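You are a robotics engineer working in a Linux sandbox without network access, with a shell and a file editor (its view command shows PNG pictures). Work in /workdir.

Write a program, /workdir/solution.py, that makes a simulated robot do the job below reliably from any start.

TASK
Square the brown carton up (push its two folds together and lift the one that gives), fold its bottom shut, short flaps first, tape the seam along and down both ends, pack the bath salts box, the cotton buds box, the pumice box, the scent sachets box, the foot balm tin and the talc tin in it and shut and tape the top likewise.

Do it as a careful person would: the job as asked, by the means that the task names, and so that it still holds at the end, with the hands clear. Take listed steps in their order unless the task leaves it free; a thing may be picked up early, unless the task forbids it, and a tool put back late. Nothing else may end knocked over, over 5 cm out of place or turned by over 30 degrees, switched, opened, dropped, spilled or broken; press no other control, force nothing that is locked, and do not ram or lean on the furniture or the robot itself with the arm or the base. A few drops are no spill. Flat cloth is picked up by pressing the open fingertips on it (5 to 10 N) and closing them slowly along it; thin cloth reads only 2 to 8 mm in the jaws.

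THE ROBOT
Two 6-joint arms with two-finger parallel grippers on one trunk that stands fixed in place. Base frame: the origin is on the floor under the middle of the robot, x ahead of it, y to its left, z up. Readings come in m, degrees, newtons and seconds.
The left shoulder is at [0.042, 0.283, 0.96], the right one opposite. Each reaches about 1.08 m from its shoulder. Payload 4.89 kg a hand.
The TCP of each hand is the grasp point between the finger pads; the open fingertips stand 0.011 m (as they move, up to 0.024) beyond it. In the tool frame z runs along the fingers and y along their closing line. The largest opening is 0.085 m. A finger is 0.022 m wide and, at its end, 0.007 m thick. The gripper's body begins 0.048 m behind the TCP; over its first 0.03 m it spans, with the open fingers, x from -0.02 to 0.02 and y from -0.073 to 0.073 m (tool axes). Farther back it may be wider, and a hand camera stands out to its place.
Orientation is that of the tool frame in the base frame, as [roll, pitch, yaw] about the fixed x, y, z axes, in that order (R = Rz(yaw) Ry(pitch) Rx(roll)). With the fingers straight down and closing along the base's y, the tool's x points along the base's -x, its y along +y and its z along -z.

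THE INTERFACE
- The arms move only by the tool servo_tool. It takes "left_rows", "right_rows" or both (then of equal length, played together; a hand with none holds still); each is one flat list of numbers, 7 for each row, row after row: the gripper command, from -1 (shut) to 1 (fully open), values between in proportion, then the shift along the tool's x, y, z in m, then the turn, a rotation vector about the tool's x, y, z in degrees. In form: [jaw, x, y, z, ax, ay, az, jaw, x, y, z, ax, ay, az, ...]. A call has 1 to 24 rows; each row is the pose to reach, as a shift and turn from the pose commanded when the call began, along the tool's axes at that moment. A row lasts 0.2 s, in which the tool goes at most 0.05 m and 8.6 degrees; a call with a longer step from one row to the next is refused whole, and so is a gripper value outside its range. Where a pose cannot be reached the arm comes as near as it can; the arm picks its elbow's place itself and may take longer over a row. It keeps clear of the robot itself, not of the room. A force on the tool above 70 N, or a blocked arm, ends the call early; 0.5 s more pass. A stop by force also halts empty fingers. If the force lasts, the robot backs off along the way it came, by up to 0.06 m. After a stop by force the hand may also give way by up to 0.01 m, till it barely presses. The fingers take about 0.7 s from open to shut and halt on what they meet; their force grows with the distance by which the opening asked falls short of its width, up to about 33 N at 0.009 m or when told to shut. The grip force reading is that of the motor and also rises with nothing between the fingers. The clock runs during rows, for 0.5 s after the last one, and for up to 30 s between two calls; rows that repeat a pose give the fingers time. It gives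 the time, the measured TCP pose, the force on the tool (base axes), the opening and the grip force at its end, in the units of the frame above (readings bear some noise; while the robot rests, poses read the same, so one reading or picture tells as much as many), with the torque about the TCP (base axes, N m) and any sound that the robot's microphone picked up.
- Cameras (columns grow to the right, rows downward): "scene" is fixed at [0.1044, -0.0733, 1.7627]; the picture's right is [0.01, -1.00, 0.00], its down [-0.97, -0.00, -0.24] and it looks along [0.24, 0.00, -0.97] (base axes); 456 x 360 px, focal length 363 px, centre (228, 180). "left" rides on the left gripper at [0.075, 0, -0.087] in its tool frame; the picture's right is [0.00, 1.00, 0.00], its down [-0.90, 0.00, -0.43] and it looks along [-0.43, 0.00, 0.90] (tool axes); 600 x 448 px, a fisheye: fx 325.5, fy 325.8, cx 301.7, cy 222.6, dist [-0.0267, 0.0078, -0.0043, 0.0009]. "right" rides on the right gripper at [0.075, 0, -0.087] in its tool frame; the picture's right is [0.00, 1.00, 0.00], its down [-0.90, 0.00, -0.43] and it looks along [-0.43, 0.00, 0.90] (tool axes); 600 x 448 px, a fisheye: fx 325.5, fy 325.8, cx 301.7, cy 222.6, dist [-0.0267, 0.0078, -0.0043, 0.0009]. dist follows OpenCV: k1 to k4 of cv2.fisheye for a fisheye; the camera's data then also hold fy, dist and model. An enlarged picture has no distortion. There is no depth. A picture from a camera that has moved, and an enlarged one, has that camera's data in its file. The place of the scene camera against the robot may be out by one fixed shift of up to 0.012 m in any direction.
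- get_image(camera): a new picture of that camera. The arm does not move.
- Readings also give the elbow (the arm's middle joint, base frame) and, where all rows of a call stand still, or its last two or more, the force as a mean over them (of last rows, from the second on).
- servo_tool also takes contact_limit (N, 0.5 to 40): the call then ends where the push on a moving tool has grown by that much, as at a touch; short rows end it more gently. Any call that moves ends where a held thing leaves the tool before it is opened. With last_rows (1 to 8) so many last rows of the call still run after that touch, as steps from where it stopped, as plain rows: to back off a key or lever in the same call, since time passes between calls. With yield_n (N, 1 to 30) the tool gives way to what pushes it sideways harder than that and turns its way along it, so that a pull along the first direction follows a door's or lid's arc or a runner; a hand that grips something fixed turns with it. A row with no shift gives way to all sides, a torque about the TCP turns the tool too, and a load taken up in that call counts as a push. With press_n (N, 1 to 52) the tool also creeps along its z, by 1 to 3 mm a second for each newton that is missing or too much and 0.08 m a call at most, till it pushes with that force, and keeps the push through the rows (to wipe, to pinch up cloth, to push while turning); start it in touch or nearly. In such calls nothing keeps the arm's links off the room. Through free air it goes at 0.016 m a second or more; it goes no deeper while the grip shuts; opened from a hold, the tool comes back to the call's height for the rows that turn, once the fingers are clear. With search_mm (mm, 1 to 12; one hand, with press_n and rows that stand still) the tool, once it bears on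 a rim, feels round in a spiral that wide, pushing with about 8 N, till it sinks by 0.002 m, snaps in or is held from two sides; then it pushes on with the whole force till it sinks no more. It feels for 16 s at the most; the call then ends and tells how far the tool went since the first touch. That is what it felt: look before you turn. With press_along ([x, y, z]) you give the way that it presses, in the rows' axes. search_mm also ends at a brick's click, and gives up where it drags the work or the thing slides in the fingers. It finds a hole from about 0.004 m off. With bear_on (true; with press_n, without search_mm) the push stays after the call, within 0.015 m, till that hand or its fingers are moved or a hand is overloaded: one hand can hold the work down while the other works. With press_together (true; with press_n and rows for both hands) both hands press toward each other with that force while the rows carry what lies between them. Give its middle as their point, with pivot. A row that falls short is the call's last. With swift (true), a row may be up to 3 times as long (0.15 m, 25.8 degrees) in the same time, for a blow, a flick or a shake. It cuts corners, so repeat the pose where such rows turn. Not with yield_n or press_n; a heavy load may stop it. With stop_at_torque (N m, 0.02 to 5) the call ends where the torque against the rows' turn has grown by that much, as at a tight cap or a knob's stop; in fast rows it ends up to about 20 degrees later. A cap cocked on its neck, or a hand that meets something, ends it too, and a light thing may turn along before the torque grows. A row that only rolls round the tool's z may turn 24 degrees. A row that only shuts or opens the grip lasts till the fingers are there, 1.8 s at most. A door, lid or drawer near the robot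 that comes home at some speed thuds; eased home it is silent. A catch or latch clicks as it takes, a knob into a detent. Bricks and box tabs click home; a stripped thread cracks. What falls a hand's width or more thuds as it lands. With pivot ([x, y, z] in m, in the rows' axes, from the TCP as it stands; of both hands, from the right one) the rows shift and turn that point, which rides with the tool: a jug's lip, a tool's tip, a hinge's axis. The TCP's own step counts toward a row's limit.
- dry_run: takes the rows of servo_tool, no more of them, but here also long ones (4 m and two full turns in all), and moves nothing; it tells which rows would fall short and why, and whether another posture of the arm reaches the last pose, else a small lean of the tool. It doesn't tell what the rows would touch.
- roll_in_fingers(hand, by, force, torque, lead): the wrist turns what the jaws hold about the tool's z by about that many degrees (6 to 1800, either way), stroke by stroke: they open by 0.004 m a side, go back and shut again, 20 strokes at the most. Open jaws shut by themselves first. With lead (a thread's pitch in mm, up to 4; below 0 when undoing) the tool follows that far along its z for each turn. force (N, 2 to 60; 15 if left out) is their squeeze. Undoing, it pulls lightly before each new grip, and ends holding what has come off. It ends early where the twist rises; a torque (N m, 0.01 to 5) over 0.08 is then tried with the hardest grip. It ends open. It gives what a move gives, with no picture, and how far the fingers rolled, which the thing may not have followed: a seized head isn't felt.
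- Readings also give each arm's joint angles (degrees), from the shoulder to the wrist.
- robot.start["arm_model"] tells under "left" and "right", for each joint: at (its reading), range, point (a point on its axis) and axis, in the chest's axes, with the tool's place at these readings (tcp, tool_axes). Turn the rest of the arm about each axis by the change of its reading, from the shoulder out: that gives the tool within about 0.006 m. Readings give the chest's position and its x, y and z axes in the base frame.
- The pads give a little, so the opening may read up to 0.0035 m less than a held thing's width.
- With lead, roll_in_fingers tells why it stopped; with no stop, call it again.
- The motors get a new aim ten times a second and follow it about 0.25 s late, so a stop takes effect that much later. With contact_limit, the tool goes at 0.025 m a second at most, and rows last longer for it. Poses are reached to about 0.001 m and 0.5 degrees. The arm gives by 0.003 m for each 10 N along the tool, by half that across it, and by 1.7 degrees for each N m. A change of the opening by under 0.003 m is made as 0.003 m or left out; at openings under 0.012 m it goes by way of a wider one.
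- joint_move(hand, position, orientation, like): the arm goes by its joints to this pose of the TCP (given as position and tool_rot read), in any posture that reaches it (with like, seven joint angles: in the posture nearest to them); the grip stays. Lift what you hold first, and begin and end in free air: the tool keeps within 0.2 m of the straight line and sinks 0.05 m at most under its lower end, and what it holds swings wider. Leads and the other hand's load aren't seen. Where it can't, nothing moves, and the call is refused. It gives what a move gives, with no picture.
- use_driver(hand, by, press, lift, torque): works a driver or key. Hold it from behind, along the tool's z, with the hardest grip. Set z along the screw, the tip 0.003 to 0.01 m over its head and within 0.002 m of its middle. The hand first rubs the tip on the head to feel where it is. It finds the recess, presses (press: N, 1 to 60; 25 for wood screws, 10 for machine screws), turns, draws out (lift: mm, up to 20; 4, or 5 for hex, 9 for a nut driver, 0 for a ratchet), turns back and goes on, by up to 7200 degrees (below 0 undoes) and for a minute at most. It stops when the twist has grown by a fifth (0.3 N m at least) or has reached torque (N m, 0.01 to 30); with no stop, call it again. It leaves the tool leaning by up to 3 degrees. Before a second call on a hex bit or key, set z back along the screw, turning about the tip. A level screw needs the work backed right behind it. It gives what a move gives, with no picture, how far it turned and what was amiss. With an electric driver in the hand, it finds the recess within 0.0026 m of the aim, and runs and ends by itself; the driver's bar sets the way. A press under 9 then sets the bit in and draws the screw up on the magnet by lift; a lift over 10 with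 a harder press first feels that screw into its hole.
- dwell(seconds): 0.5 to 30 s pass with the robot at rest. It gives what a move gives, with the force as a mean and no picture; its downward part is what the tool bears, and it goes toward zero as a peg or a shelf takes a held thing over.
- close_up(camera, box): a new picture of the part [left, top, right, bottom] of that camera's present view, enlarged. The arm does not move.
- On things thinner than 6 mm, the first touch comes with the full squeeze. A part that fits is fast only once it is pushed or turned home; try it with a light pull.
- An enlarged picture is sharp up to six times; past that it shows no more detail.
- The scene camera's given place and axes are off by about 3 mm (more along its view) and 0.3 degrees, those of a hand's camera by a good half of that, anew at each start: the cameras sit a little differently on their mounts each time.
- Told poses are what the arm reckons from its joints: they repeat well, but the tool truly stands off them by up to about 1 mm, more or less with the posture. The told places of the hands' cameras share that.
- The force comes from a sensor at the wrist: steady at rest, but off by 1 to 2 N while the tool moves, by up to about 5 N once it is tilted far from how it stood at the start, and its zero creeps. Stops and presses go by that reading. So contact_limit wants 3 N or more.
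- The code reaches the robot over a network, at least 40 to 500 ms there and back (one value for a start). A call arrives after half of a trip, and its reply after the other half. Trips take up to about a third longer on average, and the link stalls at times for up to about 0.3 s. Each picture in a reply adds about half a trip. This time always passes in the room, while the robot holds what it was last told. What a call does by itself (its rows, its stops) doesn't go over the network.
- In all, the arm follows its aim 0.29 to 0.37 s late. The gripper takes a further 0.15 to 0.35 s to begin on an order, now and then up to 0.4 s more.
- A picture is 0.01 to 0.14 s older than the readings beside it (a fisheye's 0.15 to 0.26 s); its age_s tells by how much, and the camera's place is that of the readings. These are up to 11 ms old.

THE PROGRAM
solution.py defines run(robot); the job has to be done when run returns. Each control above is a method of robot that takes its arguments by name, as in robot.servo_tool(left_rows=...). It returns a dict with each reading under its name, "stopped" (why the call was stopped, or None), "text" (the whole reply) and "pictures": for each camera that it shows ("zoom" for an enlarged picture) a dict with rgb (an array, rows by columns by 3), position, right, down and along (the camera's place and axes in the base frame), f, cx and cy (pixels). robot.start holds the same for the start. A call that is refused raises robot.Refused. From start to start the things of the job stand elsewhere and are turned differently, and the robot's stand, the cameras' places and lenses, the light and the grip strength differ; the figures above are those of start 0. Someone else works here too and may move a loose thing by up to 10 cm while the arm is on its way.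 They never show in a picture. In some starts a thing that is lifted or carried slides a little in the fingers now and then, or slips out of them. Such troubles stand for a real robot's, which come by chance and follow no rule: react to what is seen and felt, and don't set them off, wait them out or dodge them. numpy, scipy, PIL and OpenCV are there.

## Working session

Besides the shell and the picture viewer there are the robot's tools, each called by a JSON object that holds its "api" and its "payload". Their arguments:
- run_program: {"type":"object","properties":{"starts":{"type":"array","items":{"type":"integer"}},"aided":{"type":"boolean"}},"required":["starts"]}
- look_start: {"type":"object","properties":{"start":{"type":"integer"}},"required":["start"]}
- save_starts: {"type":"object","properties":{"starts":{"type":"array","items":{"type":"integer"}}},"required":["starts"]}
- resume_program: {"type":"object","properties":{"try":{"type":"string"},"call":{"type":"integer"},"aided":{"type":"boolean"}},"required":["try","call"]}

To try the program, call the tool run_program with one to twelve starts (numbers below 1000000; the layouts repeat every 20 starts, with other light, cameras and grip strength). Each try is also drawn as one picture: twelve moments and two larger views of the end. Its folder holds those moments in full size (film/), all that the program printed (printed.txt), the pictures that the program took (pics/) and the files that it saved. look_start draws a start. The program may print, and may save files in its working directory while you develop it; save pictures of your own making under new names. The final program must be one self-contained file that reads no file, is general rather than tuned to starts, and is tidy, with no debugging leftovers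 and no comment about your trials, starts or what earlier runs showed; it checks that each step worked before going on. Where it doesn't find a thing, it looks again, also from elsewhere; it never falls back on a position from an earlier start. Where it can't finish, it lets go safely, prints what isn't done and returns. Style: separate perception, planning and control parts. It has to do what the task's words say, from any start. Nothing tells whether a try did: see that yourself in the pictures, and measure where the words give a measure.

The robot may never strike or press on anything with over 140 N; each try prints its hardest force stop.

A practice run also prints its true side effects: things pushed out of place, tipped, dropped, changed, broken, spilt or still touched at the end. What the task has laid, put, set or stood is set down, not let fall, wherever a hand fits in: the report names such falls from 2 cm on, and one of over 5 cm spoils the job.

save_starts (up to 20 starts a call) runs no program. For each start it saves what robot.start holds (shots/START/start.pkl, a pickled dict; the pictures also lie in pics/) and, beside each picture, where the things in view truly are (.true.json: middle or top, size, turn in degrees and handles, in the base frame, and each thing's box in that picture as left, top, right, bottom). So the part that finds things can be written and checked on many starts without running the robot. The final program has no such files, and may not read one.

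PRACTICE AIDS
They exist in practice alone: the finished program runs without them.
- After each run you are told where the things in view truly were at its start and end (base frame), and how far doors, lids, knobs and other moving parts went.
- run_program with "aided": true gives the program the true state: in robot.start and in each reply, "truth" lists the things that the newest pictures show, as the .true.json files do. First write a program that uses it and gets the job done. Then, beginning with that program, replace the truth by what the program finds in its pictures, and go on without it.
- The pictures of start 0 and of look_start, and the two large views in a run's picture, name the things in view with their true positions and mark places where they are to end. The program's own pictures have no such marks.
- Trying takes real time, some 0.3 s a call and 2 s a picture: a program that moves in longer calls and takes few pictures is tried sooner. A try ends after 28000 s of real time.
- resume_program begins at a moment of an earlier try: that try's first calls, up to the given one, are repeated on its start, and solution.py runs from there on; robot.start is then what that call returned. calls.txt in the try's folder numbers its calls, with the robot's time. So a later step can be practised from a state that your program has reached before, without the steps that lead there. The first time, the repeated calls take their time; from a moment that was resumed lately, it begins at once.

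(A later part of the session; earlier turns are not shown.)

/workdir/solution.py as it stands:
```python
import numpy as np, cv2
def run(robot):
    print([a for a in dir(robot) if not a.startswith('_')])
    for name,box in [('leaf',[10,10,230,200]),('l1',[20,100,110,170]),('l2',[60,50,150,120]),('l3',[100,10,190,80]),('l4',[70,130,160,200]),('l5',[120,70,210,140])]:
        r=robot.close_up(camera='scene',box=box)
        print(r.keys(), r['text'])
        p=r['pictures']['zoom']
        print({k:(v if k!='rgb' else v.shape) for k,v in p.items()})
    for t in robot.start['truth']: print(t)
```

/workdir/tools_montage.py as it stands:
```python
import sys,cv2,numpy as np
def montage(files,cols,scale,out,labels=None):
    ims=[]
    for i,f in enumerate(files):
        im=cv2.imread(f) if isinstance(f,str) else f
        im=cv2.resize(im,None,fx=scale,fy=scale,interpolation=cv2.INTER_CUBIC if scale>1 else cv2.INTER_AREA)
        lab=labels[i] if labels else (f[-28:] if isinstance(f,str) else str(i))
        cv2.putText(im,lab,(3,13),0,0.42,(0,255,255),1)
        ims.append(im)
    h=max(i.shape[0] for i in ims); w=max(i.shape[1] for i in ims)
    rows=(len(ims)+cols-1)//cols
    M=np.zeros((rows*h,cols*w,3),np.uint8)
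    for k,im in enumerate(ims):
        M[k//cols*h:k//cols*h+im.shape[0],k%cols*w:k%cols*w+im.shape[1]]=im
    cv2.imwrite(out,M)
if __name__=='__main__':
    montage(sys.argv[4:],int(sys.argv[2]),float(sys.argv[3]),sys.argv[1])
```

{"api": "run_program", "payload": {"starts": [9], "aided": true}}

```text
start 9: the program ran to its end; ended at 1 s after 6 calls; force stops 0; side effects: none; picture: runs/003_start9/film.png
truly, at the start (base frame, m): brown carton middle [0.445, 0.31, 0.75], turned -90.0 degrees; bath salts box middle [0.593, -0.14, 0.766], turned -94.0 degrees; brown carton inside top [0.4, 0.31, 0.826], turned -90.0 degrees; cotton buds box middle [0.553, 0.015, 0.764], turned 14.0 degrees; pumice box middle [0.503, -0.125, 0.762], turned 130.0 degrees; scent sachets box middle [0.457, 0.002, 0.763], turned -81.0 degrees; foot balm tin middle [0.368, -0.151, 0.763], turned 144.0 degrees; talc tin middle [0.296, -0.069, 0.767], turned -173.0 degrees; red tape gun middle [0.457, 0.572, 0.777], turned -2.0 degrees; brown carton right top flap middle [0.53, 0.125, 0.752], turned to -0.0 degrees (shut 90.0, open 0.0); carton leaflet middle [0.763, 0.105, 0.873], turned -97.0 degrees; brown carton right wall middle [0.445, 0.125, 0.752], turned to 2.0 degrees (shut 90.0, open 0.0); brown carton back top flap middle [0.534, 0.16, 0.759], turned to 0.0 degrees (shut 90.0, open 0.0); brown carton left top flap middle [0.53, 0.345, 0.756], turned to 0.0 degrees (shut 90.0, open 0.0); brown carton back wall middle [0.445, 0.16, 0.759], turned to 178.0 degrees (shut 90.0, open 0.0); brown carton left wall middle [0.445, 0.345, 0.756], turned to 2.0 degrees (shut 90.0, open 0.0)
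truly, at the end (base frame, m): brown carton middle [0.445, 0.31, 0.75], turned -90.0 degrees; bath salts box middle [0.593, -0.14, 0.766], turned -94.0 degrees; brown carton inside top [0.4, 0.31, 0.826], turned -90.0 degrees; cotton buds box middle [0.553, 0.015, 0.764], turned 14.0 degrees; pumice box middle [0.503, -0.125, 0.762], turned 130.0 degrees; scent sachets box middle [0.457, 0.002, 0.763], turned -81.0 degrees; foot balm tin middle [0.368, -0.151, 0.763], turned 144.0 degrees; talc tin middle [0.296, -0.069, 0.767], turned -173.0 degrees; red tape gun middle [0.457, 0.572, 0.777], turned -2.0 degrees; brown carton right top flap middle [0.53, 0.125, 0.752], turned to -0.0 degrees (shut 90.0, open 0.0); carton leaflet middle [0.763, 0.105, 0.873], turned -97.0 degrees; brown carton right wall middle [0.445, 0.125, 0.752], turned to 2.0 degrees (shut 90.0, open 0.0); brown carton back top flap middle [0.534, 0.16, 0.759], turned to 0.0 degrees (shut 90.0, open 0.0); brown carton left top flap middle [0.53, 0.345, 0.756], turned to 0.0 degrees (shut 90.0, open 0.0); brown carton back wall middle [0.445, 0.16, 0.759], turned to 178.0 degrees (shut 90.0, open 0.0); brown carton left wall middle [0.445, 0.345, 0.756], turned to 2.0 degrees (shut 90.0, open 0.0)
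truly, parts that move: brown carton right top flap turns from 90 (shut) to 0 (open) degrees: -0 at the start, -0 to -0 on the way, -0 at the end; brown carton right wall turns from 90 (shut) to 0 (open) degrees: 2 at the start, 2 to 2 on the way, 2 at the end; brown carton back top flap turns from 90 (shut) to 0 (open) degrees: 0 at the start, 0 to 0 on the way, 0 at the end; brown carton left top flap turns from 90 (shut) to 0 (open) degrees: 0 at the start, 0 to 0 on the way, 0 at the end; brown carton back wall turns from 90 (shut) to 0 (open) degrees: 178 at the start, 178 to 178 on the way, 178 at the end; brown carton left wall turns from 90 (shut) to 0 (open) degrees: 2 at the start, 2 to 2 on the way, 2 at the end
 0.751]}
{'name': 'bath salts box', 'centre': [0.593, -0.14, 0.766], 'size': [0.078, 0.05, 0.036], 'yaw': -94.0, 'tilt': 0, 'foot_top_z': [0.748, 0.784]}
{'name': 'brown carton inside', 'top': [0.4, 0.31, 0.826], 'size': [0.208, 0.138], 'yaw': -90.0}
{'name': 'cotton buds box', 'centre': [0.553, 0.015, 0.764], 'size': [0.072, 0.046, 0.032], 'yaw': 14.0, 'tilt': 0, 'foot_top_z': [0.748, 0.78]}
{'name': 'pumice box', 'centre': [0.503, -0.125, 0.762], 'size': [0.07, 0.044, 0.028], 'yaw': 130.0, 'tilt': 0, 'foot_top_z': [0.748, 0.776]}
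{'name': 'scent sachets box', 'centre': [0.457, 0.002, 0.763], 'size': [0.064, 0.048, 0.03], 'yaw': -81.0, 'tilt': 0, 'foot_top_z': [0.748, 0.778]}
{'name': 'foot balm tin', 'centre': [0.368, -0.151, 0.763], 'size': [0.05, 0.05, 0.03], 'yaw': 144.0, 'tilt': 0, 'foot_top_z': [0.748, 0.778]}
{'name': 'talc tin', 'centre': [0.296, -0.069, 0.767], 'size': [0.044, 0.044, 0.038], 'yaw': -173.0, 'tilt': 0, 'foot_top_z': [0.748, 0.786]}
{'name': 'red tape gun', 'centre': [0.457, 0.572, 0.777], 'size': [0.307, 0.125, 0.058], 'yaw': -2.0, 'tilt': 0, 'foot_top_z': [0.748, 0.806], 'handles': [[0.362, 0.558, 0.777]]}
{'name': 'brown carton right top flap', 'centre': [0.53, 0.125, 0.752], 'handles': [[0.56, 0.125, 0.752]], 'moves': 'turns', 'axis': [0.0, -1.0, 0.03], 'pivot': [0.492, 0.125, 0.752], 'now': -0.0, 'shut_open': [90.0, 0.0]}
{'name': 'carton leaflet', 'centre': [0.763, 0.105, 0.873], 'size': [0.42, 0.193, 0.265], 'yaw': -97.0, 'tilt': 0, 'foot_top_z': [0.74, 1.005]}
{'name': 'brown carton right wall', 'centre': [0.445, 0.125, 0.752], 'moves': 'turns', 'axis': [-1.0, 0.0, 0.0], 'pivot': [0.445, 0.2, 0.751], 'now': 2.0, 'shut_open': [90.0, 0.0]}
{'name': 'brown carton back top flap', 'centre': [0.534, 0.16, 0.759], 'handles': [[0.564, 0.16, 0.759]], 'moves': 'turns', 'axis': [0.0, 1.0, 0.0], 'pivot': [0.496, 0.16, 0.759], 'now': 0.0, 'shut_open': [90.0, 0.0]}
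{'name': 'brown carton left top flap', 'centre': [0.53, 0.345, 0.756], 'handles': [[0.56, 0.345, 0.756]], 'moves': 'turns', 'axis': [0.0, 1.0, -0.03], 'pivot': [0.492, 0.345, 0.756], 'now': 0.0, 'shut_open': [90.0, 0.0]}
{'name': 'brown carton back wall', 'centre': [0.445, 0.16, 0.759], 'moves': 'turns', 'axis': [-1.0, 0.0, 0.0], 'pivot': [0.445, 0.05, 0.757], 'now': 178.0, 'shut_open': [90.0, 0.0]}
{'name': 'brown carton left wall', 'centre': [0.445, 0.345, 0.756], 'moves': 'turns', 'axis': [-1.0, 0.0, 0.0], 'pivot': [0.445, 0.27, 0.757], 'now': 2.0, 'shut_open': [90.0, 0.0]}
```

```bash
cd /workdir; ls runs/003_start9 runs/003_start9/pics; head -c 1500 runs/003_start9/printed.txt; cat runs/003_start9/calls.txt; python3 tools_montage.py tmp/m.png 3 1 runs/003_start9/pics/00[1-6]*.png
```

```text
runs/003_start9:
calls.txt
film
film.png
pics
printed.txt
solution.py

runs/003_start9/pics:
000_left.json
000_left.png
000_right.json
000_right.png
000_scene.json
000_scene.png
001_zoom.json
001_zoom.png
002_zoom.json
002_zoom.png
003_zoom.json
003_zoom.png
004_zoom.json
004_zoom.png
005_zoom.json
005_zoom.png
006_zoom.json
006_zoom.png
['Refused', 'start']
dict_keys(['stopped', 'text', '1.89 times; it has an f, cx and cy of its own', 'truth', 'pictures']) 1.89 times; it has an f, cx and cy of its own
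{'position': array([0.2902, 0.3833, 1.7301]), 'right': array([-0.8657, -0.5006,  0.    ]), 'down': array([-0.4741,  0.8198, -0.3211]), 'along': array([ 0.1608, -0.278 , -0.947 ]), 'f': 714.4, 'cx': 432.0, 'cy': 322.1, 'age_s': 0.068, 'rgb': (360, 456, 3)}
dict_keys(['stopped', 'text', '5.07 times; it has an f, cx and cy of its own', 'truth', 'pictures']) 5.07 times; it has an f, cx and cy of its own
{'position': array([0.2902, 0.3833, 1.7301]), 'right': array([-0.8657, -0.5006,  0.    ]), 'down': array([-0.4741,  0.8198, -0.3211]), 'along': array([ 0.1608, -0.278 , -0.947 ]), 'f': 1910.4, 'cx': 1053.9, 'cy': 408.0, 'age_s': 0.064, 'rgb': (360, 456, 3)}
dict_keys(['stopped', 'text', '5.07 times; it has an f, cx and cy of its own', 'truth', 'pictures']) 5.07 times; it has an f, cx and cy of its own
{'position': array([0.2902, 0.3833, 1.7301]), 'right': array([-0.8657, -0.5006,  0.    ]), 'down': array([-0.4741,  0.8198, -0.3211]), 'along': array([ 0.1608, -0.278 , -0.947 ]), 'f': 1910.4, 'cx': 851.2, 'cy': 661.3, 'age_s': 0.108, 'rgb': (360, 456, 3)}
dict_keys(['stopped', 'text', '5.07 times; it has an f, cx and cy of its own', 'truth', 'pictures']) 5.07 times; it has an f, cx and cy of its own
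{'position': array([0.2902, 0.3833, 1.7301]), 'right': array([-0.8657, -0.5006,  0.    ]), 'down': array([-0.4741,  0.811 0.1 s close_up
2 0.2 s close_up
3 0.3 s close_up
4 0.4 s close_up
5 0.6 s close_up
6 0.7 s close_up
```

View /workdir/tmp/m.png

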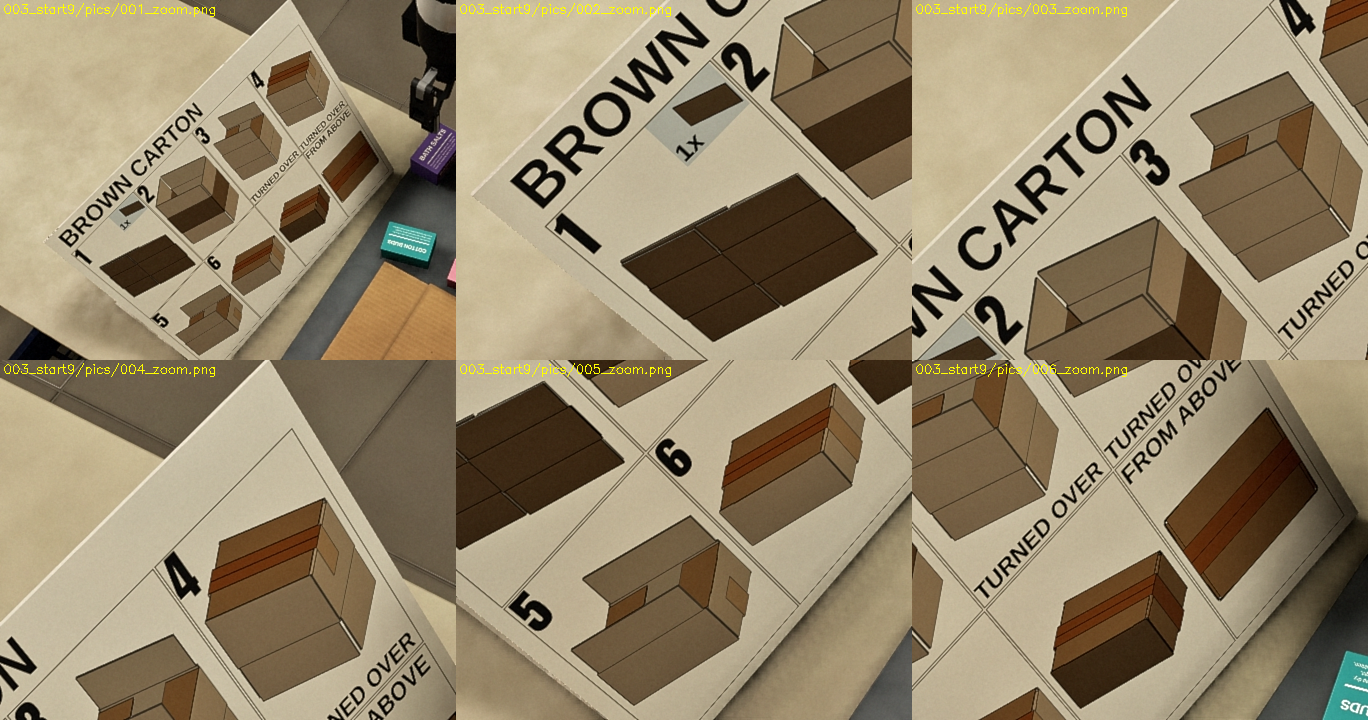

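```bash
cd /workdir; mkdir -p dev; cat > dev/base.py <<'E'
import numpy as np, cv2, json, time
from scipy.spatial.transform import Rotation as Rot
np.set_printoptions(precision=4, suppress=True, linewidth=160)
def unit(v):
    v=np.asarray(v,float); return v/np.linalg.norm(v)
def rot(axis,deg): return Rot.from_rotvec(unit(axis)*np.radians(deg)).as_matrix()
X,Y,Z=np.eye(3)
def frame(z,y=None,x=None):
    z=unit(z)
    if y is not None:
        y=unit(np.asarray(y,float)-z*np.dot(y,z)); x=np.cross(y,z)
    else:
        x=unit(np.asarray(x,float)-z*np.dot(x,z)); y=np.cross(z,x)
    return np.column_stack([x,y,z])
def rpy(R): return Rot.from_matrix(R).as_euler('xyz',degrees=True)
def ang(Ra,Rb): return np.degrees(Rot.from_matrix(Ra.T@Rb).magnitude())
class Bot:
    def __init__(s,robot):
        s.r=robot; s.last=robot.start; s.cmd={}; s.jaw={}
        s.truth={}
        s.note(robot.start)
        for h in ('left','right'):
            s.cmd[h]=s.pose(h); s.jaw[h]=float(np.clip(s.last[h+'_opening']/0.0425-1,-1,1))
            if s.last[h+'_grasp_force']>5: s.jaw[h]=-1.0
    def note(s,r):
        if 'left_position' in r: s.last=r
        for t in r.get('truth',[]) or []: s.truth[t['name']]=t
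        return r
    def pose(s,h):
        return np.array(s.last[h+'_position'],float), Rot.from_euler('xyz',s.last[h+'_tool_rot'],degrees=True).as_matrix()
    def force(s,h): return np.array(s.last[h+'_ft_force'],float)
    def sync(s,h): s.cmd[h]=s.pose(h)
    def rows(s,h,poses):
        p0,R0=s.cmd[h]; out=[]
        for p,R,j in poses:
            out+=[float(j)]+list(map(float,R0.T@(p-p0)))+list(map(float,Rot.from_matrix(R0.T@R).as_rotvec(degrees=True)))
        return out
    def play(s,left=None,right=None,**kw):
        tr={h:v for h,v in (('left',left),('right',right)) if v}
        n=max(len(v) for v in tr.values())
        tr={h:v+[v[-1]]*(n-len(v)) for h,v in tr.items()}
        for i in range(0,n,24):
            part={h:v[i:i+24] for h,v in tr.items()}
            r=s.note(s.r.servo_tool(**{h+'_rows':s.rows(h,v) for h,v in part.items()},**kw))
            for h,v in part.items():
                s.jaw[h]=v[-1][2]
                if r['stopped']: s.sync(h)
                else: s.cmd[h]=(v[-1][0].copy(),v[-1][1].copy())
            if r['stopped']:
                print('STOP',r['stopped']); break
        return r
    def path(s,h,way,step=0.045,turn=8.0):
        p0,R0=s.cmd[h]; j0=s.jaw[h]; out=[]
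        for w in way:
            p,R,j=(list(w)+[None,None])[:3]
            p=p0 if p is None else np.asarray(p,float); R=R0 if R is None else R; j=j0 if j is None else j
            rv=Rot.from_matrix(R0.T@R).as_rotvec()
            n=int(max(1,np.ceil(np.linalg.norm(p-p0)/step-1e-9),np.ceil(np.degrees(np.linalg.norm(rv))/turn-1e-9)))
            for k in range(1,n+1):
                out.append((p0+(p-p0)*k/n,R0@Rot.from_rotvec(rv*k/n).as_matrix(),j))
            p0,R0,j0=p,R,j
        return out
    def go(s,h,p=None,R=None,j=None,step=0.045,turn=8.0,**kw):
        return s.play(**{h:s.path(h,[(p,R,j)],step,turn)},**kw)
    def both(s,L,Rr,step=0.045,turn=8.0,**kw):
        return s.play(left=s.path('left',L,step,turn),right=s.path('right',Rr,step,turn),**kw)
    def grip(s,h,j,n=4):
        p,R=s.cmd[h]; return s.play(**{h:[(p,R,j)]*n})
    def pic(s,cam): return s.note(s.r.get_image(camera=cam))['pictures'][cam]
    def zoom(s,cam,box): return s.note(s.r.close_up(camera=cam,box=[float(v) for v in box]))['pictures']['zoom']
    def show(s,tag,*hands):
        for h in hands or ('left','right'):
            p,R=s.pose(h)
            print(tag,h[0],'t',s.last['time_s'],p,'err mm',np.round((p-s.cmd[h][0])*1e3,1),'%.1fdeg'%ang(R,s.cmd[h][1]),'F',s.force(h),'T',s.last[h+'_wrist_torque'],'open',s.last[h+'_opening'],s.last[h+'_grasp_force'])
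CAM_P=np.array([0.075,0,-0.087]); CAM_R=np.column_stack([[0,1,0],[-0.9035,0,-0.4285],[-0.4285,0,0.9035]])
def cam_pose(pos,target,down):
    along=unit(np.asarray(target,float)-pos); d=unit(np.asarray(down,float)-along*np.dot(down,along)); C=np.column_stack([np.cross(d,along),d,along])
    R=Rot.from_matrix(C@CAM_R.T).as_matrix(); return np.asarray(pos,float)-R@CAM_P,R
DOWN=frame(-Z,y=Y)
E
cat > mk.sh <<'E'
#!/bin/bash
cat dev/base.py "$@" > solution.py; python3 -m py_compile solution.py
E
chmod +x mk.sh
cat > dev/e1.py <<'E'
def run(robot):
    b=Bot(robot)
    g=np.array([0.457,0.522,0.777])
    p,R=cam_pose(g+[0,0,0.30],g,X)
    r=b.go('left',p,R); b.show('top','left'); print(r.keys()); print(r['text'])
    b.pic('left'); b.zoom('left',[120,40,480,400])
    b.zoom('left',[220,230,420,400])
    h=g+[0.09,-0.03,0]
    p,R=cam_pose(h+[0,0,0.22],h,X)
    b.go('left',p,R); b.show('head','left'); b.zoom('left',[170,120,430,320])
    p,R=cam_pose(h+[0,-0.16,0.14],h,X)
    b.go('left',p,R); b.show('side','left'); b.zoom('left',[170,70,430,320])
    p,R=cam_pose(g+[0,-0.24,0.16],g,X)
    b.go('left',p,R); b.show('side','left'); b.zoom('left',[120,40,480,400])
    p,R=cam_pose(g+[0,0.18,0.22],g,X)
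    b.go('left',p,R); b.show('side2','left'); b.zoom('left',[120,40,480,400])
E
./mk.sh dev/e1.py
```

```text
(no output)
```

{"api": "run_program", "payload": {"starts": [1]}}

```text
start 1: the program ran to its end; ended at 12 s after 12 calls; force stops 0; side effects: none; picture: runs/004_start1/film.png
truly, at the start (base frame, m): brown carton middle [0.446, 0.26, 0.75], turned -102.0 degrees; bath salts box middle [0.575, -0.178, 0.766], turned 7.0 degrees; brown carton inside top [0.402, 0.269, 0.826], turned -102.0 degrees; cotton buds box middle [0.588, -0.09, 0.764], turned -13.0 degrees; pumice box middle [0.469, -0.166, 0.762], turned -143.0 degrees; scent sachets box middle [0.416, -0.062, 0.763], turned -156.0 degrees; foot balm tin middle [0.3, -0.179, 0.763], turned -42.0 degrees; talc tin middle [0.314, -0.077, 0.767], turned -19.0 degrees; brown carton left top flap middle [0.536, 0.278, 0.756], turned to 0.0 degrees (shut 90.0, open 0.0); red tape gun middle [0.457, 0.522, 0.777], turned -2.0 degrees; brown carton front top flap middle [0.533, 0.242, 0.75], turned to 0.0 degrees (shut 90.0, open 0.0); brown carton left wall middle [0.453, 0.295, 0.756], turned to 2.0 degrees (shut 90.0, open 0.0); carton leaflet middle [0.768, 0.107, 0.873], turned -87.0 degrees; brown carton left bottom flap middle [0.37, 0.312, 0.756], turned to 0.0 degrees (shut 90.0, open 0.0); packing board middle [0.455, 0.195, 0.744], turned -90.0 degrees; brown carton right top flap middle [0.492, 0.062, 0.752], turned to -0.0 degrees (shut 90.0, open 0.0)
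truly, at the end (base frame, m): brown carton middle [0.446, 0.26, 0.75], turned -102.0 degrees; bath salts box middle [0.575, -0.178, 0.766], turned 7.0 degrees; brown carton inside top [0.402, 0.269, 0.826], turned -102.0 degrees; cotton buds box middle [0.588, -0.09, 0.764], turned -13.0 degrees; pumice box middle [0.469, -0.166, 0.762], turned -143.0 degrees; scent sachets box middle [0.416, -0.062, 0.763], turned -156.0 degrees; foot balm tin middle [0.3, -0.179, 0.763], turned -42.0 degrees; talc tin middle [0.314, -0.077, 0.767], turned -19.0 degrees; red tape gun middle [0.457, 0.522, 0.777], turned -2.0 degrees; brown carton right top flap middle [0.492, 0.062, 0.752], turned to -0.0 degrees (shut 90.0, open 0.0); brown carton left wall middle [0.453, 0.295, 0.756], turned to 2.0 degrees (shut 90.0, open 0.0); brown carton left bottom flap middle [0.37, 0.312, 0.756], turned to 0.0 degrees (shut 90.0, open 0.0); brown carton back top flap middle [0.503, 0.095, 0.759], turned to 0.0 degrees (shut 90.0, open 0.0); brown carton left top flap middle [0.536, 0.278, 0.756], turned to 0.0 degrees (shut 90.0, open 0.0); brown carton right wall middle [0.409, 0.079, 0.752], turned to 2.0 degrees (shut 90.0, open 0.0); brown carton front bottom flap middle [0.359, 0.278, 0.75], turned to 0.0 degrees (shut 90.0, open 0.0)
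truly, parts that move: brown carton left top flap turns from 90 (shut) to 0 (open) degrees: 0 at the start, 0 to 0 on the way, 0 at the end; brown carton front top flap turns from 90 (shut) to 0 (open) degrees: 0 at the start, 0 to 0 on the way, 0 at the end; brown carton left wall turns from 90 (shut) to 0 (open) degrees: 2 at the start, 2 to 2 on the way, 2 at the end; brown carton left bottom flap turns from 90 (shut) to 0 (open) degrees: 0 at the start, 0 to 0 on the way, 0 at the end; brown carton right top flap turns from 90 (shut) to 0 (open) degrees: -0 at the start, -0 to -0 on the way, -0 at the end; brown carton front bottom flap turns from 90 (shut) to 0 (open) degrees: 0 at the start, 0 to 0 on the way, 0 at the end; brown carton back top flap turns from 90 (shut) to 0 (open) degrees: 0 at the start, 0 to 0 on the way, 0 at the end; brown carton back wall turns from 90 (shut) to 0 (open) degrees: 178 at the start, 178 to 178 on the way, 178 at the end
top l t 1.8 [0.4872 0.5217 0.9665] err mm [-0.3 -0.3  0.2] 0.3deg F [ 0.4  1.2 -0.2] T [-0.14, 0.13, 0.11] open 0.0852 0.1
dict_keys(['stopped', 'text', 'time_s', 'left_position', 'left_tool_rot', 'left_ft_force', 'left_wrist_torque', 'left_opening', 'left_grasp_force', 'left_joint angles', 'left_elbow', 'right_position', 'right_tool_rot', 'right_ft_force', 'right_wrist_torque', 'right_opening', 'right_grasp_force', 'right_joint angles', 'right_elbow', "left joints allow a turn about the tool's z of", 'chest position', 'chest axes', 'pictures'])
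time_s: 1.8
left_position: [0.4872, 0.5217, 0.9665]
left_tool_rot: [-180.0, -25.1, -179.8]
left_ft_force: [0.4, 1.2, -0.2]
left_wrist_torque: [-0.14, 0.13, 0.11]
left_opening: 0.0852
left_grasp_force: 0.1
left_joint angles: [-25.3, 9.6, 0.0, 103.6, 90.2, 100.4, -22.9]
left_elbow: [0.1271, 0.4438, 1.3791]
right_position: [0.5313, -0.1787, 1.0339]
right_tool_rot: [-180.0, 0.0, 180.0]
right_ft_force: [0.2, -0.3, 0.2]
right_wrist_torque: [0.05, 0.03, -0.01]
right_opening: 0.0852
right_grasp_force: 0.1
right_joint angles: [12.4, 4.8, 0.0, 101.2, 106.0, 90.0, 12.4]
right_elbow: [0.0931, -0.4059, 1.3841]
left joints allow a turn about the tool's z of: [150.0, -190.0]
chest position: [0.0, -0.0001, 0.96]
chest axes: [[1.0, 0.0001, 0.0], [-0.0001, 1.0, 0.0], [0.0, 0.0, 1.0]]
head l t 4.1 [0.5774 0.4921 0.886 ] err mm [-0.1  0.1 -0.3] 0.2deg F [ 0.   1.8 -0.4] T [-0.23, 0.08, 0.15] open 0.0852 0.1
side l t 6.7 [0.5778 0.4152 0.8438] err mm [ 0.3 -0.1 -0.3] 0.3deg F [-0.2  2.2 -0.5] T [-0.15, 0.07, 0.18] open 0.0852 0.1
side l t 8.5 [0.4873 0.3743 0.8758] err mm [-0.2  0.2  0.2] 0.4deg F [ 0.1  2.1 -0.9] T [-0.07, 0.12, 0.21] open 0.0852 0.2
side2 l t 12.0 [0.487  0.6324 0.9112] err mm [-0.5  0.5 -0.1] 0.2deg F [ 0.8  1.5 -1.2] T [-0.21, 0.25, 0.02] open 0.0852 0.1
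```

```bash
cd /workdir; ls runs/004_start1/pics/*.png; python3 tools_montage.py tmp/m.png 3 1 runs/004_start1/pics/*zoom.png
```

```text
runs/004_start1/pics/000_left.png
runs/004_start1/pics/000_right.png
runs/004_start1/pics/000_scene.png
runs/004_start1/pics/002_left.png
runs/004_start1/pics/003_zoom.png
runs/004_start1/pics/004_zoom.png
runs/004_start1/pics/006_zoom.png
runs/004_start1/pics/009_zoom.png
runs/004_start1/pics/011_zoom.png
runs/004_start1/pics/014_zoom.png
```

View /workdir/tmp/m.png

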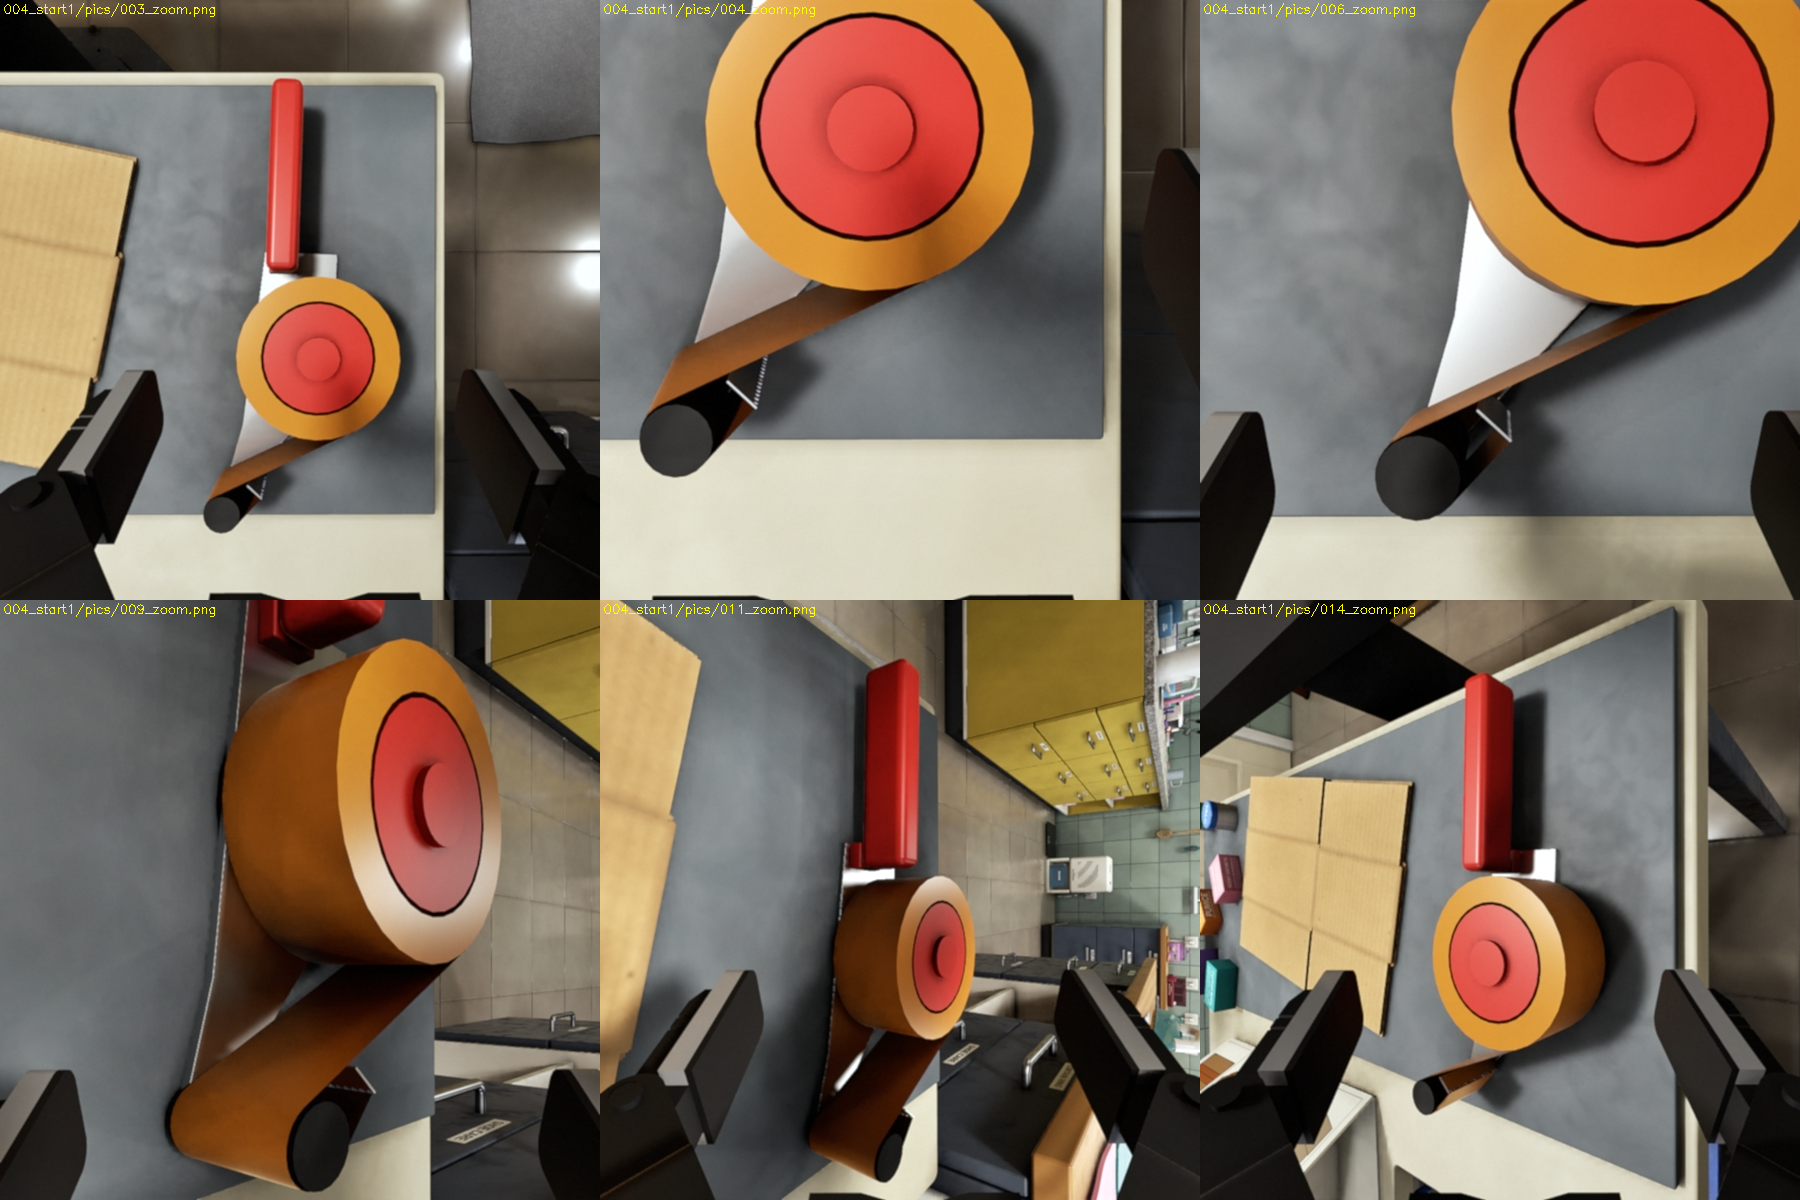

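```bash
cd /workdir; cat > dev/vis.py <<'E'
import numpy as np, cv2, json
np.set_printoptions(precision=4, suppress=True, linewidth=160)
def load(f):
    d=json.load(open(f[:-4]+'.json')); p={k:(np.array(v) if isinstance(v,list) else v) for k,v in d.items()}
    p['rgb']=cv2.imread(f)[:,:,::-1].copy(); return p
def axes(p):
    C=np.column_stack([p['right'],p['down'],p['along']]).astype(float); u,s,vt=np.linalg.svd(C); return u@vt
def project(p,P):
    P=np.asarray(P,float); q=(P-p['position'])@axes(p)
    if p.get('model')=='fisheye':
        r=np.hypot(q[...,0],q[...,1]); th=np.arctan2(r,q[...,2]); k=p['dist']
        d=th*(1+k[0]*th**2+k[1]*th**4+k[2]*th**6+k[3]*th**8)/np.maximum(r,1e-9)
        return np.stack([p['cx']+p['f']*d*q[...,0],p['cy']+p['fy']*d*q[...,1]],-1)
    z=np.maximum(q[...,2],1e-6)
    return np.stack([p['cx']+p['f']*q[...,0]/z,p['cy']+p['f']*q[...,1]/z],-1)
def ray(p,uv):
    uv=np.asarray(uv,float); a=(uv[...,0]-p['cx'])/p['f']; b=(uv[...,1]-p['cy'])/p.get('fy',p['f'])
    if p.get('model')=='fisheye':
        d=np.hypot(a,b); th=d.copy(); k=p['dist']
        for _ in range(8): th=d/(1+k[0]*th**2+k[1]*th**4+k[2]*th**6+k[3]*th**8)
        s=np.sin(th)/np.maximum(d,1e-9); q=np.stack([a*s,b*s,np.cos(th)],-1)
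    else: q=np.stack([a,b,np.ones_like(a)],-1)
    return q@axes(p).T
def hit(p,uv,z):
    d=ray(p,uv); return p['position']+d*((z-p['position'][2])/d[...,2])[...,None]
def rect(p,o,ex,ey,w,h,res):
    j,i=np.meshgrid(np.arange(int(w/res)),np.arange(int(h/res)))
    P=np.asarray(o,float)+j[...,None]*res*np.asarray(ex,float)+i[...,None]*res*np.asarray(ey,float)
    uv=project(p,P).astype(np.float32)-0.5
    return cv2.remap(p['rgb'],uv[...,0],uv[...,1],cv2.INTER_LINEAR)
def grid(im,res,x0,y0,step=0.01,sy=1):
    im=im.copy(); ov=im.copy(); n=step/res
    for k in range(int(im.shape[1]/n)+1):
        cv2.line(ov,(int(k*n),0),(int(k*n),im.shape[0]),(0,255,0),1)
        if k%2==0: cv2.putText(im,'%d'%round((x0+k*step)*1000),(int(k*n)+1,10),0,0.35,(255,255,0),1)
    for k in range(int(im.shape[0]/n)+1):
        cv2.line(ov,(0,int(k*n)),(im.shape[1],int(k*n)),(0,255,0),1)
        if k%2==0: cv2.putText(im,'%d'%round((y0+sy*k*step)*1000),(1,int(k*n)-1),0,0.35,(255,255,0),1)
    return cv2.addWeighted(im,0.8,ov,0.2,0)
E
cat > tmp/a.py <<'E'
import sys; sys.path.insert(0,'dev')
from vis import *
g=np.array([0.457,0.522,0]); a=np.radians(-2); u=np.array([np.cos(a),np.sin(a),0]); v=np.array([-u[1],u[0],0]); Z=np.array([0,0,1.])
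p=load('runs/004_start1/pics/003_zoom.png')
A=grid(rect(p,g-0.17*u+0.08*v+0.800*Z,u,-v,0.34,0.16,0.0003),0.0003,-0.17,0.08,sy=-1)
p=load('runs/004_start1/pics/006_zoom.png')
B=grid(rect(p,g+0.09*u+0.0*v+0.802*Z,u,-v,0.08,0.08,0.00015),0.00015,0.09,0.0,step=0.005,sy=-1)
C=grid(rect(p,g+0.09*u+0.0*v+0.752*Z,u,-v,0.08,0.08,0.00015),0.00015,0.09,0.0,step=0.005,sy=-1)
B=np.hstack([B,C]); B=np.pad(B,((0,0),(0,A.shape[1]-B.shape[1]),(0,0)))
cv2.imwrite('tmp/m.png',np.vstack([A,B])[:,:,::-1])
E
python3 tmp/a.py
```

```text
(no output)
```

View /workdir/tmp/m.png

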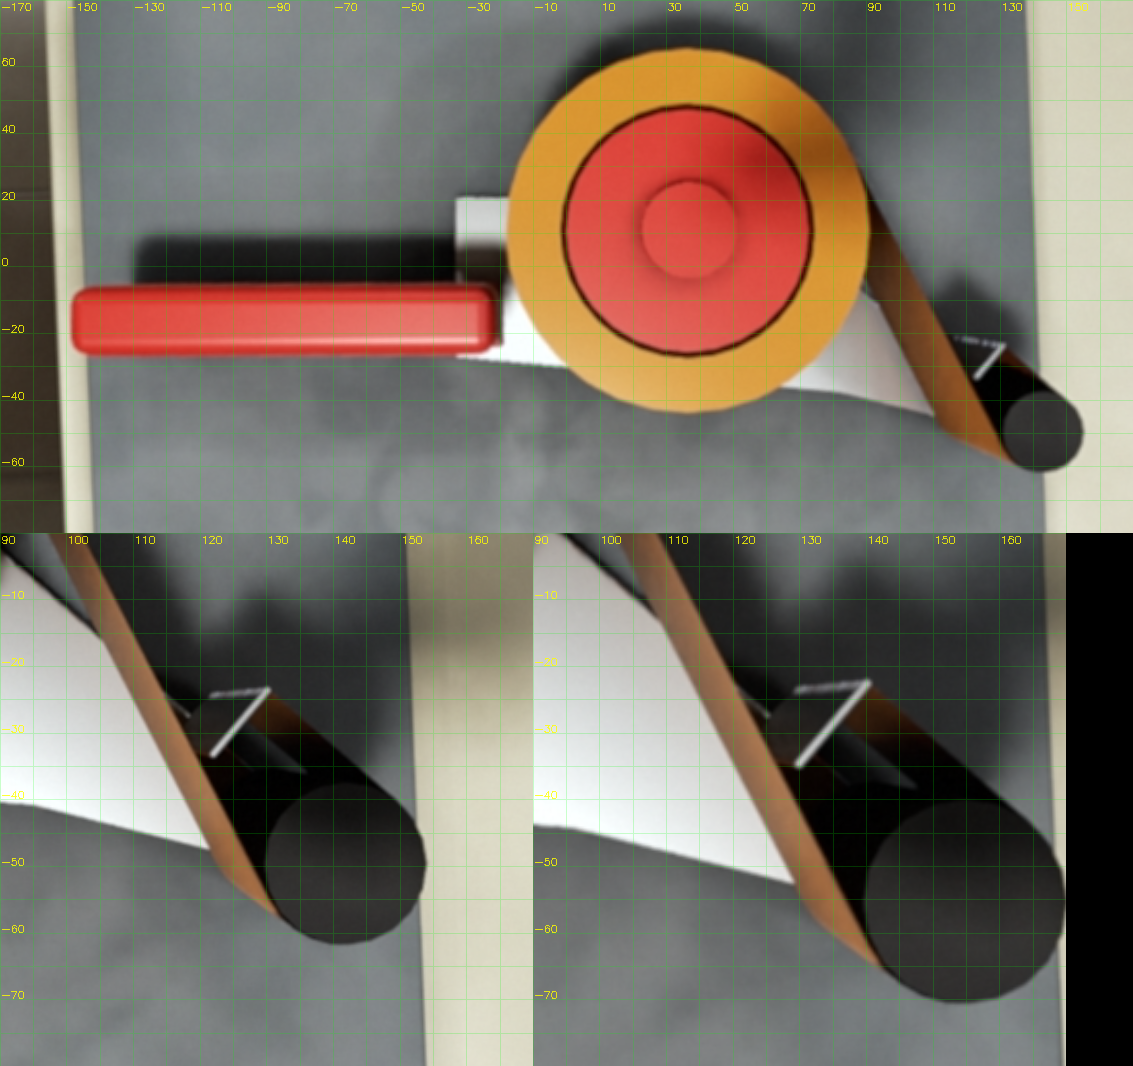

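```bash
cd /workdir
cat > dev/e2.py <<'E'
ZB=0.748
def walls(b):
    b.pic('scene')
    print('   ',{k.replace('brown carton','').strip():(v.get('now') if 'now' in v else (v.get('centre'),v.get('yaw'),v.get('tilt'))) for k,v in b.truth.items() if k.startswith('brown') and 'inside' not in k})
def run(robot):
    b=Bot(robot)
    c=np.array([0.444,0.254,0])
    S=c+[0,0.11,ZB]; Hb=c+[0,-0.11,ZB]; M=c+[0,-0.26,ZB]
    RL=frame(-Z,x=Y); RR=frame(-Z,x=-Y)
    j=0.2; tip=0.0215
    # look at folds
    p,R=cam_pose(S+[-0.12,0.0,0.16],S+[0.0,0,0],Y*-1+X*0)
    b.both([(S+[0,0.03,0.1],RL,j)],[(M+[0,-0.018,0.1],RR,j)])
    b.show('above'); b.zoom('left',[200,150,400,300]); b.zoom('right',[200,150,400,300])
    b.both([(S+[0,0.03,0.04],)],[(M+[0,-0.018,0.04],)])
    for h in ('left','right'):
        b.go(h,b.cmd[h][0]-0.03*Z,contact_limit=3); b.show('down',h)
    zl=b.pose('left')[0][2]; zr=b.pose('right')[0][2]
    b.both([(S*[1,1,0]+[0,0.03,zl+0.002],RL)],[(M*[1,1,0]+[0,-0.018,zr+0.002],RR)]); b.show('hover')
    for k in range(8):
        b.both([(S*[1,1,0]+[0,0.012-0.001*k,zl+0.002],RL)],[(M*[1,1,0]+[0,-0.012+0.001*k,zr+0.002],RR)],step=0.01); b.show('push%d'%k)
        if k%2: walls(b)
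    b.zoom('left',[200,150,400,300]); b.zoom('right',[200,150,400,300])
E
./mk.sh dev/e2.py
```

```text
(no output)
```

{"api": "run_program", "payload": {"starts": [5], "aided": true}}

```text
start 5: the program ran to its end; ended at 19 s after 21 calls; force stops 0; side effects: gift carton left is still touched; picture: runs/005_start5/film.png
truly, at the start (base frame, m): brown carton middle [0.444, 0.254, 0.75], turned -90.0 degrees; bath salts box middle [0.525, -0.189, 0.766], turned -170.0 degrees; brown carton inside top [0.4, 0.255, 0.826], turned -90.0 degrees; cotton buds box middle [0.557, -0.069, 0.764], turned -90.0 degrees; pumice box middle [0.43, -0.219, 0.762], turned 6.0 degrees; scent sachets box middle [0.437, -0.064, 0.763], turned 82.0 degrees; foot balm tin middle [0.399, -0.153, 0.763], turned 80.0 degrees; talc tin middle [0.367, -0.079, 0.767], turned -113.0 degrees; red tape gun middle [0.458, 0.516, 0.777], turned -2.0 degrees; brown carton left top flap middle [0.53, 0.289, 0.756], turned to 0.0 degrees (shut 90.0, open 0.0); brown carton front top flap middle [0.533, 0.254, 0.75], turned to 0.0 degrees (shut 90.0, open 0.0); brown carton right top flap middle [0.528, 0.069, 0.752], turned to -0.0 degrees (shut 90.0, open 0.0); carton leaflet middle [0.771, 0.047, 0.873], turned -97.0 degrees; brown carton left wall middle [0.445, 0.29, 0.756], turned to 2.0 degrees (shut 90.0, open 0.0); brown carton right wall middle [0.443, 0.069, 0.752], turned to 2.0 degrees (shut 90.0, open 0.0); brown carton back top flap middle [0.532, 0.104, 0.759], turned to 0.0 degrees (shut 90.0, open 0.0)
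truly, at the end (base frame, m): brown carton middle [0.444, 0.249, 0.75], turned -90.0 degrees; bath salts box middle [0.525, -0.189, 0.766], turned -170.0 degrees; brown carton inside top [0.4, 0.249, 0.826], turned -90.0 degrees; cotton buds box middle [0.557, -0.069, 0.764], turned -90.0 degrees; pumice box middle [0.431, -0.219, 0.762], turned 6.0 degrees; scent sachets box middle [0.44, -0.063, 0.763], turned 82.0 degrees; foot balm tin middle [0.399, -0.153, 0.763], turned 80.0 degrees; talc tin middle [0.367, -0.079, 0.767], turned -113.0 degrees; brown carton left wall middle [0.445, 0.284, 0.756], turned to 2.0 degrees (shut 90.0, open 0.0); brown carton right wall middle [0.444, 0.063, 0.752], turned to 2.0 degrees (shut 90.0, open 0.0); brown carton back wall middle [0.444, 0.099, 0.759], turned to 178.0 degrees (shut 90.0, open 0.0); brown carton left bottom flap middle [0.36, 0.284, 0.756], turned to 0.0 degrees (shut 90.0, open 0.0); brown carton right top flap middle [0.529, 0.064, 0.752], turned to -0.0 degrees (shut 90.0, open 0.0); brown carton left top flap middle [0.529, 0.284, 0.756], turned to 0.0 degrees (shut 90.0, open 0.0); brown carton right bottom flap middle [0.359, 0.064, 0.752], turned to -0.0 degrees (shut 90.0, open 0.0); brown carton back top flap middle [0.533, 0.099, 0.759], turned to 0.0 degrees (shut 90.0, open 0.0)
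truly, parts that move: brown carton left top flap turns from 90 (shut) to 0 (open) degrees: 0 at the start, 0 to 0 on the way, 0 at the end; brown carton front top flap turns from 90 (shut) to 0 (open) degrees: 0 at the start, 0 to 0 on the way, 0 at the end; brown carton right top flap turns from 90 (shut) to 0 (open) degrees: -0 at the start, -0 to -0 on the way, -0 at the end; brown carton left wall turns from 90 (shut) to 0 (open) degrees: 2 at the start, 2 to 2 on the way, 2 at the end; brown carton right wall turns from 90 (shut) to 0 (open) degrees: 2 at the start, 2 to 2 on the way, 2 at the end; brown carton back top flap turns from 90 (shut) to 0 (open) degrees: 0 at the start, 0 to 0 on the way, 0 at the end; brown carton back wall turns from 90 (shut) to 0 (open) degrees: 178 at the start, 178 to 178 on the way, 178 at the end; brown carton right bottom flap turns from 90 (shut) to 0 (open) degrees: -0 at the start, -0 to -0 on the way, -0 at the end
pen 0.0513 0.0
    {'': ([0.444, 0.254, 0.75], -90.0, 0), 'left top flap': 0.0, 'front top flap': 0.0, 'right top flap': -0.0, 'left wall': 2.0, 'right wall': 2.0, 'back top flap': 0.0, 'back wall': 178.0, 'right bottom flap': -0.0, 'left bottom flap': 0.0}
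push2 l t 12.5 [0.4443 0.3741 0.7706] err mm [ 0.3  0.1 -0.1] 0.1deg F [-0.6  1.2  0.2] T [-0.08, -0.06, -0.02] open 0.0513 0.1
push2 r t 12.5 [ 0.4441 -0.0165  0.7972] err mm [ 0.1 -0.5 -0.2] 0.1deg F [ 0.3 -0.8  0.3] T [0.12, 0.04, 0.01] open 0.0513 0.0
push3 l t 13.5 [0.4444 0.3734 0.7707] err mm [0.4 0.4 0. ] 0.1deg F [-0.5  0.7  0.2] T [-0.02, -0.07, -0.02] open 0.0513 0.1
push3 r t 13.5 [ 0.444  -0.0153  0.797 ] err mm [ 0.  -0.3 -0.4] 0.1deg F [-0.3 -0.9  0.2] T [0.11, -0.04, 0.01] open 0.0513 0.1
    {'': ([0.444, 0.252, 0.75], -90.0, 0), 'left top flap': 0.0, 'front top flap': 0.0, 'right top flap': -0.0, 'left wall': 2.0, 'right wall': 2.0, 'back top flap': 0.0, 'back wall': 178.0, 'right bottom flap': -0.0, 'left bottom flap': 0.0}
push4 l t 14.7 [0.4442 0.3724 0.7708] err mm [0.2 0.4 0.1] 0.2deg F [-0.2  0.5  0.3] T [-0.03, 0.01, 0.0] open 0.0513 0.1
push4 r t 14.7 [ 0.444  -0.0144  0.7968] err mm [ 0.  -0.4 -0.6] 0.1deg F [ 0.2 -0.8  0.5] T [0.1, 0.03, 0.0] open 0.0513 0.0
push5 l t 15.8 [0.4442 0.3713 0.7708] err mm [0.2 0.3 0.1] 0.2deg F [ 0.   0.9 -0.1] T [-0.08, 0.02, 0.0] open 0.0513 0.0
push5 r t 15.8 [ 0.444  -0.0136  0.797 ] err mm [ 0.  -0.6 -0.4] 0.1deg F [ 0.1 -0.4  0. ] T [0.04, 0.02, 0.0] open 0.0513 0.1
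    {'': ([0.444, 0.251, 0.75], -90.0, 0), 'left top flap': 0.0, 'front top flap': 0.0, 'right top flap': -0.0, 'left wall': 2.0, 'right wall': 2.0, 'back top flap': 0.0, 'back wall': 178.0, 'right bottom flap': -0.0, 'left bottom flap': 0.0}
push6 l t 17.0 [0.4442 0.3705 0.7707] err mm [0.2 0.5 0. ] 0.1deg F [-0.3  0.7  0. ] T [-0.03, -0.03, -0.01] open 0.0513 0.1
push6 r t 17.0 [ 0.444  -0.0125  0.7969] err mm [ 0.  -0.5 -0.5] 0.1deg F [-0.2 -0.3 -0.1] T [0.04, -0.02, 0.01] open 0.0513 0.2
push7 l t 18.0 [0.4441 0.3694 0.7708] err mm [0.1 0.4 0.1] 0.1deg F [-0.3  1.   0.5] T [-0.07, -0.05, 0.01] open 0.0513 0.1
push7 r t 18.0 [ 0.4439 -0.0115  0.7968] err mm [-0.1 -0.5 -0.6] 0.1deg F [ 0.6 -0.5  0.2] T [0.07, 0.09, 0.01] open 0.0513 0.1
    {'': ([0.444, 0.249, 0.75], -90.0, 0), 'left top flap': 0.0, 'front top flap': 0.0, 'right top flap': -0.0, 'left wall': 2.0, 'right wall': 2.0, 'back top flap': 0.0, 'back wall': 178.0, 'right bottom flap': -0.0, 'left bottom flap': 0.0}
```

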